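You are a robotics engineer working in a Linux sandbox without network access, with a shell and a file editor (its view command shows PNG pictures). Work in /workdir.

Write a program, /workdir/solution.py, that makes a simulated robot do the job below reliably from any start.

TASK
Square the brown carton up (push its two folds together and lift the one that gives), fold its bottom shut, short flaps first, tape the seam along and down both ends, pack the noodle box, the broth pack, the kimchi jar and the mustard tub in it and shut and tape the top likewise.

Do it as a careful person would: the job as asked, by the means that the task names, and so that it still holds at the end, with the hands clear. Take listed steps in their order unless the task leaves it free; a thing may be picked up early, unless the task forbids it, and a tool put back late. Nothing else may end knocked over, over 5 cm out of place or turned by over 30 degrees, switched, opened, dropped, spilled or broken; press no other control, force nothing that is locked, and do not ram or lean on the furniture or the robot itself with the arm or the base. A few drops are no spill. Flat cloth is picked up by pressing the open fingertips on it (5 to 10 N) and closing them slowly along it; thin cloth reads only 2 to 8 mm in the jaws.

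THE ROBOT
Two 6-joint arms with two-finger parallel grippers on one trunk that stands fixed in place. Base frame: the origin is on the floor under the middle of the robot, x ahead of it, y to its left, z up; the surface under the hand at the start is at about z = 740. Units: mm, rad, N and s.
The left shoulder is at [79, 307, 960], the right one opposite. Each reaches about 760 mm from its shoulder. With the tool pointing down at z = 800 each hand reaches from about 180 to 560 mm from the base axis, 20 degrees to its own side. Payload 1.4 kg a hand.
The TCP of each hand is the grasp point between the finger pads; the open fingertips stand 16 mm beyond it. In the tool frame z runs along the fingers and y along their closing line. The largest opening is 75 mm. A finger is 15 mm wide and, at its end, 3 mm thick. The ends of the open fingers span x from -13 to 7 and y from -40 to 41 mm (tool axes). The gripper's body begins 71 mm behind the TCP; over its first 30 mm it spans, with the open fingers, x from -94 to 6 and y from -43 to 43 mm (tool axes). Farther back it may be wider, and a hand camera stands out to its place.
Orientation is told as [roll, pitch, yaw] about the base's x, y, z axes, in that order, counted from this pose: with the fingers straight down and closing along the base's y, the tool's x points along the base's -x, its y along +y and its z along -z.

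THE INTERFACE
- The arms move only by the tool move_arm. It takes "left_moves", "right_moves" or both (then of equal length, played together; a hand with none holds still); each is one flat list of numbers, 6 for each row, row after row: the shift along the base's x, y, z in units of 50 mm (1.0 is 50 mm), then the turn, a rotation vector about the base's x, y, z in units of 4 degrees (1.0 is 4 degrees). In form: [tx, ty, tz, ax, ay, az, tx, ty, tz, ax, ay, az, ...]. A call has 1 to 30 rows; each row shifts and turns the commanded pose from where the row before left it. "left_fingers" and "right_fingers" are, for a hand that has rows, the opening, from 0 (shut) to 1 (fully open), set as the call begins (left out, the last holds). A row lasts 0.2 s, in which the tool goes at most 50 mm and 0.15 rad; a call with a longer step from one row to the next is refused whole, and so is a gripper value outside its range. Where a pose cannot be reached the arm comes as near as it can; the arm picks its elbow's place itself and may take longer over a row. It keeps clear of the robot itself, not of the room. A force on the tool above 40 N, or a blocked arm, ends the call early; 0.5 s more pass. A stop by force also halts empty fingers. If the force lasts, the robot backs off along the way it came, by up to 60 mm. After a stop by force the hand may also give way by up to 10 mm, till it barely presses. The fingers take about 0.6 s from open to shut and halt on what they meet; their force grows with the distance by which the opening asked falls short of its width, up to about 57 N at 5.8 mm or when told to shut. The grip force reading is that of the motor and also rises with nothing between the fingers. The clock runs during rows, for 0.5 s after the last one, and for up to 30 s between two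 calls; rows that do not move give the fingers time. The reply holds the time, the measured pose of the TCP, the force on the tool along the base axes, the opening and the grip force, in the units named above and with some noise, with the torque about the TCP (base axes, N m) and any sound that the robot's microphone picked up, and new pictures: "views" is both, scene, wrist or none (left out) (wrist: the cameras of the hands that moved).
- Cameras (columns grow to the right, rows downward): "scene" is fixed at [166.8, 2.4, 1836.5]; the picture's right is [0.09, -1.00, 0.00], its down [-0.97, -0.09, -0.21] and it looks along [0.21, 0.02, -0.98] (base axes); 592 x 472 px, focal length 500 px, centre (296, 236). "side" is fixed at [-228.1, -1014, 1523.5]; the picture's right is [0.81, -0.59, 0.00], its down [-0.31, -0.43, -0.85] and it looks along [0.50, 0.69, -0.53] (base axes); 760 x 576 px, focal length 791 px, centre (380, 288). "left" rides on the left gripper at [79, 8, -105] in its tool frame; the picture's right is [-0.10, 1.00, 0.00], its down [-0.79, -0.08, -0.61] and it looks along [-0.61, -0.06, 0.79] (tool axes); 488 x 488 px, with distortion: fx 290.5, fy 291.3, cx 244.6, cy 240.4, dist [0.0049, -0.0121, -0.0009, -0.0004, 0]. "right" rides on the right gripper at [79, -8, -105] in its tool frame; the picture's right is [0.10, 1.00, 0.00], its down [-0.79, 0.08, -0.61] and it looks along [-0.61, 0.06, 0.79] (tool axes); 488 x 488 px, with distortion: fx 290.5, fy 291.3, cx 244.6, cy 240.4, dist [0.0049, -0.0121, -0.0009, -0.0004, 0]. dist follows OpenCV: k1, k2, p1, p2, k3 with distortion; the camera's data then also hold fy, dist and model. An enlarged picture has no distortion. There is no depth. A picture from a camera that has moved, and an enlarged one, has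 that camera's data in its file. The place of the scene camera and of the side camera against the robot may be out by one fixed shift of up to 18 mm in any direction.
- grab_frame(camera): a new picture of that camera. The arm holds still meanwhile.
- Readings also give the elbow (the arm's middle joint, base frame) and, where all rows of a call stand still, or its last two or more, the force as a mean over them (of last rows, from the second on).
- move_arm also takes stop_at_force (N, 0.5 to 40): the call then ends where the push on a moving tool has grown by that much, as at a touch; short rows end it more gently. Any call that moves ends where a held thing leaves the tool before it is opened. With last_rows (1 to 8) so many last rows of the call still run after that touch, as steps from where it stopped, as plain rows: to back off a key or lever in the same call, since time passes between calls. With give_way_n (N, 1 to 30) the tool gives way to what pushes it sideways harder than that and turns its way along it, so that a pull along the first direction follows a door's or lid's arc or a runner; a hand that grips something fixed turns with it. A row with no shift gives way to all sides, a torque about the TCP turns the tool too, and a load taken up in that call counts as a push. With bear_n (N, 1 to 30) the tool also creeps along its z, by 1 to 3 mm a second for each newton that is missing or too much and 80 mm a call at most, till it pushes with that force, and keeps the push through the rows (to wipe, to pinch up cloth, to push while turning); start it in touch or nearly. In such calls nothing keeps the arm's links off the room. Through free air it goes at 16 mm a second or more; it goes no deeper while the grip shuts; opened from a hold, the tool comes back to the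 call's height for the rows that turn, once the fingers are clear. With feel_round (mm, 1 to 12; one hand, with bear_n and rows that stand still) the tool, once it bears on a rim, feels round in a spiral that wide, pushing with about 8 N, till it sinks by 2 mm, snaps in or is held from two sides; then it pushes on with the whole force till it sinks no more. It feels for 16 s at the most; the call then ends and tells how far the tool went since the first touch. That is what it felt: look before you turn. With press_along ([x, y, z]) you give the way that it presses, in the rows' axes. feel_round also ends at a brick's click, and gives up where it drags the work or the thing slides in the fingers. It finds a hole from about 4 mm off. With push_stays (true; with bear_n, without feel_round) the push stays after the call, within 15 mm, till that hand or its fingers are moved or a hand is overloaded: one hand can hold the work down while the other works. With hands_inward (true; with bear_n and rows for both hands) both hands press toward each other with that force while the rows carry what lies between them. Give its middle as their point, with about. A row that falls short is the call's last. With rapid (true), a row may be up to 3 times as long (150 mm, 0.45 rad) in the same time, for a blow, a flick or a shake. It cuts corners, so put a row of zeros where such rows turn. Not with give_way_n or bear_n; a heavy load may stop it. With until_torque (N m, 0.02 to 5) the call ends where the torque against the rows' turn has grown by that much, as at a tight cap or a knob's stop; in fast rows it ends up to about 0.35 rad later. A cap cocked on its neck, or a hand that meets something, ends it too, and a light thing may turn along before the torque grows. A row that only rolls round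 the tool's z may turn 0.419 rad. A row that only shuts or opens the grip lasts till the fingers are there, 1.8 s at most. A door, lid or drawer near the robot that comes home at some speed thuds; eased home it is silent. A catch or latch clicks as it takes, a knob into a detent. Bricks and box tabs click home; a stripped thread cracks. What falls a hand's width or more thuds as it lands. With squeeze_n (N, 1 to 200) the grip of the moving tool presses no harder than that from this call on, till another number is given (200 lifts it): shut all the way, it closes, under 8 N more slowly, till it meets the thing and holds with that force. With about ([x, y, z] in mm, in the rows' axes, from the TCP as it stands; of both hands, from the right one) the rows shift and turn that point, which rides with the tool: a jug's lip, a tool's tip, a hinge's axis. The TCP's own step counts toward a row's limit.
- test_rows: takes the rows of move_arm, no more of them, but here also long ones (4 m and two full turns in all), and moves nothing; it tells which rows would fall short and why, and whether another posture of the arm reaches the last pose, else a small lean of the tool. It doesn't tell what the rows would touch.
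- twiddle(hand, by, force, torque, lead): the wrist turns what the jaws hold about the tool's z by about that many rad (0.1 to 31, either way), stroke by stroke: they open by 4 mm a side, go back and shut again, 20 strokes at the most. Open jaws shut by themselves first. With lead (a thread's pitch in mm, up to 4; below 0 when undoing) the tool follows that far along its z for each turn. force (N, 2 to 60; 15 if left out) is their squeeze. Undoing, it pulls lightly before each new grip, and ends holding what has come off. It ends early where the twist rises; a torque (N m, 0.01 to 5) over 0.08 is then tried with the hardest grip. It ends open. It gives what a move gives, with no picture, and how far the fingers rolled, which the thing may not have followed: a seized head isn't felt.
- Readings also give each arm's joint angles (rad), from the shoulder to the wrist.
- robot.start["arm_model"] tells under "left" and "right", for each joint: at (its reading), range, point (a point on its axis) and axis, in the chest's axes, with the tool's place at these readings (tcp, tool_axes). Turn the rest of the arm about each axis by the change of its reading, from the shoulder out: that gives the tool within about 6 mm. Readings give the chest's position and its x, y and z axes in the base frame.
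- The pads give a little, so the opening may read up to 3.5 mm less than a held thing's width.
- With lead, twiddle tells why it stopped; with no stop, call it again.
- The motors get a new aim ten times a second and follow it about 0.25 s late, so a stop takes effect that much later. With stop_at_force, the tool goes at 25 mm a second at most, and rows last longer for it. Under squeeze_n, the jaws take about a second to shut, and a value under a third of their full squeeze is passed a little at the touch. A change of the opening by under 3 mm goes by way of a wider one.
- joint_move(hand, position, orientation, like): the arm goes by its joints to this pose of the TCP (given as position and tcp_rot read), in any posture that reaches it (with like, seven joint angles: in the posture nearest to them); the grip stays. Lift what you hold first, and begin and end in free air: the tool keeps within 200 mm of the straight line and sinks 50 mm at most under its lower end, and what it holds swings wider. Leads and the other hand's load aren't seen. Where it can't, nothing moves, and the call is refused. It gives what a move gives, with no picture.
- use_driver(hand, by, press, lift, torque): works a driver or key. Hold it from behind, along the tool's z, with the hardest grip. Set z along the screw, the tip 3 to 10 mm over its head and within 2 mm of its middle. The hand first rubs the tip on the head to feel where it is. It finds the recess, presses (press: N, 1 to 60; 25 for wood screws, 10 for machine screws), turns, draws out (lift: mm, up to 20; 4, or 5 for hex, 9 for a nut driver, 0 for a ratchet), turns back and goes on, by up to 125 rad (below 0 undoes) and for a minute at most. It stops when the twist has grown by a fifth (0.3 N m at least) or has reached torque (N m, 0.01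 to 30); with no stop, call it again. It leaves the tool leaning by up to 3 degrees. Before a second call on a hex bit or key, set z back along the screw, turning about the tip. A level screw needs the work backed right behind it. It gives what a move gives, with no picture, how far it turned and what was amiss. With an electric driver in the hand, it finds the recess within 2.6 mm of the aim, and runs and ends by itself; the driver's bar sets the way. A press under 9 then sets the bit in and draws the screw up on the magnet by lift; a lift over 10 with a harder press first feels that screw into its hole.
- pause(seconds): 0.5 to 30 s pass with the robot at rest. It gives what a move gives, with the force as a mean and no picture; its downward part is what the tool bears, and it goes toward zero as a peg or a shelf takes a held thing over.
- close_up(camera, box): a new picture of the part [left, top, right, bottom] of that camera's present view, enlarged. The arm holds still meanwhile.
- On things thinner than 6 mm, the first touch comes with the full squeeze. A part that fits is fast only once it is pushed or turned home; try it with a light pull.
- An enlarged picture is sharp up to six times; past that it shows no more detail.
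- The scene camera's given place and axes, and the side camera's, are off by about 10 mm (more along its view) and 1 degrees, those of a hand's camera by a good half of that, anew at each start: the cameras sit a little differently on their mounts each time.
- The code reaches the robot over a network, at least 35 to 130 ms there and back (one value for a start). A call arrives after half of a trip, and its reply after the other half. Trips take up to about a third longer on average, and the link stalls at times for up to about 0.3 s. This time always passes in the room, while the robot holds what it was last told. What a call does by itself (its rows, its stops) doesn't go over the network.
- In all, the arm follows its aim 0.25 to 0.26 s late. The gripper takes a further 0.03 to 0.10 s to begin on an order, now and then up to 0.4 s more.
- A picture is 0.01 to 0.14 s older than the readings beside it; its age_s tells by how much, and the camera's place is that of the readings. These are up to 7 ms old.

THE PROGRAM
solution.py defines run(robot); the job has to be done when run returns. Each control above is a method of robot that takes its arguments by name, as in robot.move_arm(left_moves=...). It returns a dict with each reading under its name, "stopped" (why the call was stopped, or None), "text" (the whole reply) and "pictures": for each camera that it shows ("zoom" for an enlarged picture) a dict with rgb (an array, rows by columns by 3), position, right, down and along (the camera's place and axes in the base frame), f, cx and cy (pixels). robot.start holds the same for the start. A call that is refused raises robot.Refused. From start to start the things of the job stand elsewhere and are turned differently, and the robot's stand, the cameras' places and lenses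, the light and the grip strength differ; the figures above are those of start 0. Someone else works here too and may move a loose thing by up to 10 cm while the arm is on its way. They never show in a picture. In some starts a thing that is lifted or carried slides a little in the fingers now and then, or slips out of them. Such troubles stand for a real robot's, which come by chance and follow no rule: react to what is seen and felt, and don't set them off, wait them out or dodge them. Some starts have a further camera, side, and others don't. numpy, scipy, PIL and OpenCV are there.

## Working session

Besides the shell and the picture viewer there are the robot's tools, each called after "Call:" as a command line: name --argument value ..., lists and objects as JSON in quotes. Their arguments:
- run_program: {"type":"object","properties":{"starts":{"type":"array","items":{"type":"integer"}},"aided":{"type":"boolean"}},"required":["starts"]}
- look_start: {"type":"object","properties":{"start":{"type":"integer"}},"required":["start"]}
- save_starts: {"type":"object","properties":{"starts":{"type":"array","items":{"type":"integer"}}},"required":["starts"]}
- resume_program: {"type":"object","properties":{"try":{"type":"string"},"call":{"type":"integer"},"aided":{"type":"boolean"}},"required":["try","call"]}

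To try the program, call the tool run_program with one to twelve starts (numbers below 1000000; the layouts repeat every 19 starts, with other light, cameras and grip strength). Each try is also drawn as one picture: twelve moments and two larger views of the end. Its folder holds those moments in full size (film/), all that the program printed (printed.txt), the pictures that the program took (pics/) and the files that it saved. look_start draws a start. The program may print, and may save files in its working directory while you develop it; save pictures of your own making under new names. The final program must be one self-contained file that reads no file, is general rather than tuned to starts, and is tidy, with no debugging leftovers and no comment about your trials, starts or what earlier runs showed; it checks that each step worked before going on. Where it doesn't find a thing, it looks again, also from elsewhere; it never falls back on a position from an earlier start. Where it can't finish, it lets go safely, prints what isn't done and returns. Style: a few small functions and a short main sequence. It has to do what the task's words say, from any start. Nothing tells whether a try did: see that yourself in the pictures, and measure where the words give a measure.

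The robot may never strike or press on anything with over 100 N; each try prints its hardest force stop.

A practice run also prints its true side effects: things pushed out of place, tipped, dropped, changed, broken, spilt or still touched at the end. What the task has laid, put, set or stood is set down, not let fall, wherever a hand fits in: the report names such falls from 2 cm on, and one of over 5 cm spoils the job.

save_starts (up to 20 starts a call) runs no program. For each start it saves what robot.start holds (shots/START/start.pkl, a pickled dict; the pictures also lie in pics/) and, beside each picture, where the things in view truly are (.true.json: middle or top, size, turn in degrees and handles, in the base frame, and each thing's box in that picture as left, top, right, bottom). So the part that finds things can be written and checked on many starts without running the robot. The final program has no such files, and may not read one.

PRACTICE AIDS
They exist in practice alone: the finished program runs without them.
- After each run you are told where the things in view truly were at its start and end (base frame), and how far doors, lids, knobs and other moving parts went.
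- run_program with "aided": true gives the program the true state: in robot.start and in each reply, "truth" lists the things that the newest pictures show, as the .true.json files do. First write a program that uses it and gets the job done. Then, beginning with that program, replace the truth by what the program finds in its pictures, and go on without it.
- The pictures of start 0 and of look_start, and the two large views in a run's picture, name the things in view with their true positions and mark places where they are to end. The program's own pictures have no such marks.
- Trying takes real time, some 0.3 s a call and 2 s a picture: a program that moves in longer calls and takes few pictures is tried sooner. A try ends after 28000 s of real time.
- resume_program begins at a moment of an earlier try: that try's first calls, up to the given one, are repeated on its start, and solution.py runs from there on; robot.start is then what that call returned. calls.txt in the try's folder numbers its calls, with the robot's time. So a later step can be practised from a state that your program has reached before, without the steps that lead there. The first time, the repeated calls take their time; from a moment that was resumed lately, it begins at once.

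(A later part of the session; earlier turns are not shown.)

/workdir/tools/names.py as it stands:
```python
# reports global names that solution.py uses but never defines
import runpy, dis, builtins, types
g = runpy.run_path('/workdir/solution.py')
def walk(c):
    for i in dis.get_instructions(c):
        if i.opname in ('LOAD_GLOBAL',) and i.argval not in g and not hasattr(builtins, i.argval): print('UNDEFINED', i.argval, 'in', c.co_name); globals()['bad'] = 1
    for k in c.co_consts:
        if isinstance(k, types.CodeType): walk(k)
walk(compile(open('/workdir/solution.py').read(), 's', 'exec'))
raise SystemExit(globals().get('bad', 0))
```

```bash
cd /workdir && wc -l src/*.py && cat build.sh && cat exp/steps2.py
```

```text
  266 src/carton.py
  205 src/dev.py
  262 src/goods.py
  189 src/kin.py
   93 src/main.py
  212 src/motion.py
  191 src/scene.py
  269 src/tape.py
  159 src/vision.py
 1846 total
#!/bin/bash
# build.sh [final | extra files...] : concatenates src files into solution.py
cd /workdir; S="src/kin.py src/motion.py src/vision.py src/scene.py src/goods.py src/carton.py src/tape.py src/main.py"
if [ "$1" = final ]; then cat $S > solution.py; else cat $S src/dev.py "$@" > solution.py; fi
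mkdir -p /tmp/chk; cd /tmp/chk; python3 -c "import runpy; assert runpy.run_path('/workdir/solution.py')['run']" && python3 /workdir/tools/names.py && echo built
def _ends(scene):
    if int(os.getcwd().split('start')[-1]) % 3 == 1:
        try: photograph_ends(scene)
        except Exception as e: log('ends failed', e); back_off(scene)
run = stepper(after={13: _ends})
```

```bash
cd /workdir && cat src/tape.py
```

```text
# ---------------------------------------------------------------- taping

class Gun:
    """The tape gun. Its frame starts in the handle, with its length toward the roller."""

    ROLL, ROLLER, WEIGHT_AT, HALF_WIDTH, RADIUS = vec(130, 26, 0), vec(234, -35, 29), vec(118, 10, 29), 23, 10
    CARRY = vec(25, 0, 27), DOWN
    WORK = vec(50, 0, 27), aim(vec(0.4, 0, -1), X)

    def __init__(self, scene):
        self.scene, self.hand, self.grip, self.strip = scene, scene.rig.right, None, None
        self.place = self.home = self.search(Frame(scene.edge.at(150)[0], scene.carton.origin[1] - 300))
        self.hand.go(*self.hand.rise(960))

    def search(self, near):
        found = self.scene.search(self.hand, GUN, [near.moved(a, b) for b in (0, -120, 120) for a in (0, 120)])
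        check(found, 'the tape gun is not in sight')
        return found

    def sight(self, grip, above):
        """Look at the gun from above a grip; gives how far it lies from where it was thought to lie."""
        hand, place = self.hand, self.place
        hand.go(*hand.route(place.world(grip[0]) + above * Z, place.axes @ grip[1], TABLE + 27 + above, TCP), jaws=OPENING)
        seen = self.scene.close_view(hand).find(GUN, place, 130, 20, 3) or self.search(place)
        self.place = Frame(*seen.origin[:2], seen.azimuth, np.clip(seen.origin[2], TABLE - 2, TABLE + 8))
        return seen.distance(place)

    def seize(self, grip):
        """Close in on the handle by the hand's camera and grip it."""
        hand = self.hand
        check([self.sight(grip, above) for above in (75, 75, 40)][-1] < 15, 'the tape gun is not where it was')
        if self.grip is None and self.place.distance(self.home) > 35:
            self.home = self.place
        hand.go(self.lying(self.place, grip, 0), jaws=50, speed=80)
        hand.grip(0, rows=5, squeeze_n=200)
        check(17 < hand.width < 27, 'the fingers missed the tape gun')
        self.grip, self.strip = grip, None
        hand.holds, hand.weight, hand.centre = 'tape gun', 3.8, grip[1].T @ (self.WEIGHT_AT - grip[0])

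    def lying(self, place, grip, lift):
        P = place.world(grip[0]) + lift * Z
        return self.hand.pose(P, self.hand.leaned(P, place.axes @ grip[1], TCP), point=TCP)

    def release(self):
        """Set the gun down at its place."""
        hand, place = self.hand, self.place
        hand.go(self.lying(place, self.grip, 12), speed=120)
        hand.weight = 0
        hand.go(self.lying(place, self.grip, -1), speed=40)
        hand.grip(60)
        hand.holds = None
        hand.go(self.lying(place, self.grip, 100))

    def lay(self, goal):
        """Shift and turn the gun on the table."""
        self.seize(self.CARRY)
        start, self.place = self.place, Frame(*goal.origin[:2], goal.azimuth, self.place.origin[2])
        rolls = [place.moved(*self.ROLL) for place in (start, self.place)]
        self.hand.go(*[self.lying(rolls[0].toward(rolls[1], k / 5).moved(*-self.ROLL), self.CARRY, 14) for k in range(6)], speed=120)
        self.release()

    def ready_place(self):
        """Where the gun must lie for the wrist to grip it the other way round, as taping needs."""
        x, y, _ = self.home.world(self.ROLL) - SHOULDER['right']
        y = min(y + 30, self.scene.station.origin[1] - SHOULDER['right'][1] - 260)
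        x = min(x, np.sqrt(480 ** 2 - y ** 2))
        return Frame(*SHOULDER['right'][:2] + (x, y), azimuth_of((x, y)) + 66).moved(*-self.ROLL)

    def take(self):
        """Pick the gun up for taping."""
        ready = self.ready_place()
        if self.place.distance(ready) < 40:
            self.sight(self.WORK, 75)
        if self.place.distance(ready) > 40 or not -8 < self.place.azimuth - ready.azimuth < 25:
            self.lay(ready)
        self.seize(self.WORK)
        self.hand.go(self.lying(self.place, self.WORK, 60), self.lying(self.place, self.WORK, 150), speed=150)

    def put_down(self):
        """Take the gun away from the strip that it was laying, if any, and lay it in its place."""
        if self.strip:
            self.hand.go(self.strip.waiting())
            self.hand.go(*self.hand.swing(self.lying(self.place, self.grip, 150)))
        self.release()
        self.hand.go(*self.hand.rise(930))


class Strip:
    """One strip of tape, laid by feel. Places are the roller's: along the seam, across it and above the flaps' hinges."""

    END, TOP, DEPTH = OUTER_LONG / 2 + Gun.RADIUS, CARD + Gun.RADIUS, -54

    def __init__(self, gun, seam):
        self.hand, self.seam, self.tilt, self.drift = gun.hand, seam, 25, ZERO
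        self.roller = Gun.WORK[1].T @ (Gun.ROLLER - Gun.WORK[0])

    def where(self):
        return self.seam.local(self.hand.where(self.roller))

    def axes(self, tilt):
        """The tool's axes with the gun standing on the seam, its handle leaning ahead by a tilt."""
        self.tilt, along = tilt, self.seam.along
        length, side = -cos(tilt) * Z - sin(tilt) * along, sin(tilt) * Z - cos(tilt) * along
        return np.column_stack([length, side, np.cross(length, side)]) @ Gun.WORK[1]

    def aim(self, place, tilt, push=ZERO):
        return self.hand.pose(self.seam.world(place), self.axes(tilt), self.seam.axes @ push, self.roller)

    def waiting(self):
        return self.aim(vec(-60, 190, 1030 - self.seam.origin[2]), 25)

    def go(self, *steps, speed=70):
        self.hand.go(*[self.aim(vec(*place), tilt) for *place, tilt in steps], speed=speed)

    def feel(self, place, tilt, push, tries=6):
        return self.seam.local(self.hand.bear(self.seam.world(place), self.axes(tilt), self.seam.axes @ push, self.roller, tries))

    def gauge(self, inward, level):
        """Ease off a face of the carton that lies at a known level, and correct the roller's place in the hand by it."""
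        self.hand.go(self.aim(self.where() - self.drift, self.tilt, 2 * inward), speed=60)
        error = np.clip((self.where() - level) @ inward, -22, 22) * inward
        self.roller = self.roller - self.hand.axes.T @ self.seam.axes @ error

    def roll(self, steps, inward, force=6.5):
        """Roll through places on a face of the carton, pressing on it."""
        def level(v):
            return v - (v @ inward) * inward

        start = self.where()
        self.drift = level(self.drift)
        for *place, tilt in steps:
            place = self.where() + level(place - self.where())
            self.hand.go(self.aim(place - self.drift, tilt, force * inward), speed=60)
            self.drift = np.clip(self.drift + level(self.where() - place) / 2, -15, 15)
            check(abs((self.where() - start) @ inward) < 30, 'the tape gun ran off the carton')

    def line_up(self):
        """Find the seam: touch the top beside it, and then the long wall twice with the end of the roller."""
        self.go((-72, 42, 75, 18), (-72, 42, 42, 18), speed=180)
        self.feel(vec(-72, 42, 28), 18, -6 * Z)
        self.gauge(-Z, self.TOP * Z)
        self.go((-72, 42, 35, 18), (-72, 132, 35, 20), speed=180)
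        touches = []
        for along in (-72, 55):
            self.go((along, 132, -18, 20), speed=200)
            touches.append(self.feel(vec(along, 118, -18), 20, -2.5 * Y, 4))
            self.go((*touches[-1] + 20 * Y, 20))
        wall = Frame(*self.seam.world(np.mean(touches, 0))[:2], self.seam.azimuth + azimuth_of(touches[1] - touches[0]), self.seam.origin[2])
        self.seam = wall.moved(wall.local(self.seam.origin)[0], -Gun.HALF_WIDTH - OUTER_SHORT / 2)

    def rips(self):
        """The tape is heard to rip off the roll once for each two centimetres that stick."""
        heard = self.hand.rig.listen()
        check('snap' not in heard, 'the tape tore')
        return heard.count('rip')

    def stick(self, heights, tilt, inward, force):
        """Roll over an end wall till enough tape has stuck, if need be again a little to either side."""
        rips = 0
        for sidestep in (9, -18, 0):
            self.roll([(0, 0, z, tilt) for z in heights], inward, force)
            rips += self.rips()
            if rips >= 2:
                return
            here, self.seam = self.where() - self.drift - 8 * inward, self.seam.moved(b=sidestep)
            self.go((*here, tilt), (*here[:2], heights[0] - self.drift[2], tilt))
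        raise Failed('the tape did not stick to an end wall')

    def up_first_end(self):
        self.go((-165, 125, -18, 12), (-165, 0, self.DEPTH, 10), speed=180)
        self.feel(vec(-140, 0, self.DEPTH), 10, 2.5 * X)
        self.stick([self.DEPTH, *np.linspace(self.DEPTH + 2, -9, 5)], 10, X, 6.5)
        self.gauge(X, -self.END * X)

    def onto_top(self):
        self.go((-130, 0, -5, 10), (-128, 0, 26, 14), (-99, 0, 26, 18), (-99, 0, 15, 18))
        self.drift = ZERO
        self.along_top(-99, -99)
        self.along_top(-86, -72)

    def along_top(self, first, last):
        places = np.linspace(first, last, 2 + (last - first) // 15)
        self.roll([(along, 0, 0, np.interp(along, (-30, 55), (18, 43))) for along in places], -Z)

    def down_last_end(self):
        self.gauge(-Z, self.TOP * Z)
        self.go((103, 0, 26, 47), (143, 0, 26, 50), (143, 0, -16, 50))
        self.drift = np.clip(self.where() - (143, 0, -16), -10, 10)
        self.feel(vec(126, 0, -16) - self.drift, 50, -1.5 * X, 5)
        self.roll([(0, 0, -14, 50)], -X, 3.5)
        self.stick(np.linspace(-13, self.DEPTH, 5), 50, -X, 6)

    def cut(self):
        """Tip the gun onto its blade till the tape is heard to snap."""
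        for tilt in (44, 36, 28, 20):
            if 'snap' not in self.hand.rig.heard:
                self.roll([(0, 0, self.DEPTH, tilt)], -X, 4)

    def withdraw(self):
        """Take the gun off whichever face it is on, and up."""
        place = self.where()
        off = place + 18 * unit(np.r_[place[:2] * (abs(place[:2]) > (100, 80)), 1])
        self.go((*off, self.tilt), (*off[:2], max(off[2], 30), self.tilt), (*place[:2], max(off[2], 70), min(self.tilt, 35)), speed=100)


def hold_both_flaps(hand, seam):
    """Press both long flaps shut, one with each finger."""
    R = aim(slant(-seam.along, 42), seam.along)
    hand.go(*hand.swing(hand.pose(seam.at(20, 0, 110), R)), jaws=OPENING)
    hand.go(*[hand.pose(seam.at(20, 0, z), R, -push * Z) for z, push in ((55, 0), (25, 5), (12, 10))], speed=60)
    hand.go(hand.pose(seam.at(20), R, -22 * Z), jaws=41, speed=25)
    check(abs(seam.local(hand.where())[2]) < 12, 'the long flaps would not shut')


def change_hold(hand, seam):
    """Take the hand off the seam and out of the gun's way; gives the aims that then hold the carton behind the gun."""
    R, P = aim(slant(-seam.along, 42), seam.along), seam.at(-35, -36)
    ways = (turn(Z, azimuth) @ X for azimuth in range(-95, -40, 5))
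    Q = next((Q for Q in (aim(slant(way, 46), -way) for way in ways) if hand.reaches(P, Q)), R)
    hand.go(hand.pose(seam.at(20), R), hand.pose(seam.at(20, 0, 35), R), hand.pose(seam.at(0, -90, 40), Q), speed=120)
    return [hand.pose(P + 25 * Z, Q), hand.pose(P + 2 * Z, Q), hand.pose(P, Q, 3 * seam.along - 23 * Z)]


def lay_strip(rig, strip):
    """Up one end, along the top and down the other end, while the left hand holds the carton."""
    hold_both_flaps(rig.left, strip.seam)
    strip.line_up()
    rig.listen()
    strip.up_first_end()
    strip.onto_top()
    check(strip.rips() >= 1, 'the tape did not stick to the flaps')
    hold = change_hold(rig.left, strip.seam)
    strip.along_top(-57, 55)
    rig.left.go(*hold, speed=60)
    strip.along_top(68, 97)
    check(strip.rips() >= 6, 'the tape did not stick along the seam')
    strip.down_last_end()
    strip.cut()


def tape(scene, height, squeeze):
    """Turn the carton so that the gun's handle will pass the left arm, and tape its seam."""
    turn_to(scene, height, azimuth_of(SHOULDER['left'] - scene.station.origin) + 17, squeeze)
    rig, gun, shut = scene.rig, scene.gun, standing(height + CARD)
    scene.state = shut + folded(height, 49, 49)
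    gun.take()
    gun.strip = strip = Strip(gun, scene.carton.moved(z=height))
    rig.right.go(*rig.right.swing(strip.waiting()), speed=150)
    try:
        lay_strip(rig, strip)
    finally:
        strip.withdraw()
        rig.left.relax()
        rig.left.go(*rig.left.rise(TABLE + height + 75), speed=100)
        rig.park(rig.left)
    check('snap' in rig.listen(), 'the tape was not cut')
    gun.put_down()
    scene.find_carton(shut)
    check(scene.is_shut(), 'the flaps did not stay shut')


def put_gun_back(scene):
    gun = scene.gun
    gun.lay(gun.home)
    gun.sight(gun.CARRY, 75)
    scene.rig.park()
    check(gun.place.distance(gun.home) < 25 and abs(gun.place.azimuth - gun.home.azimuth) < 15, 'the tape gun is not back in its place')
```

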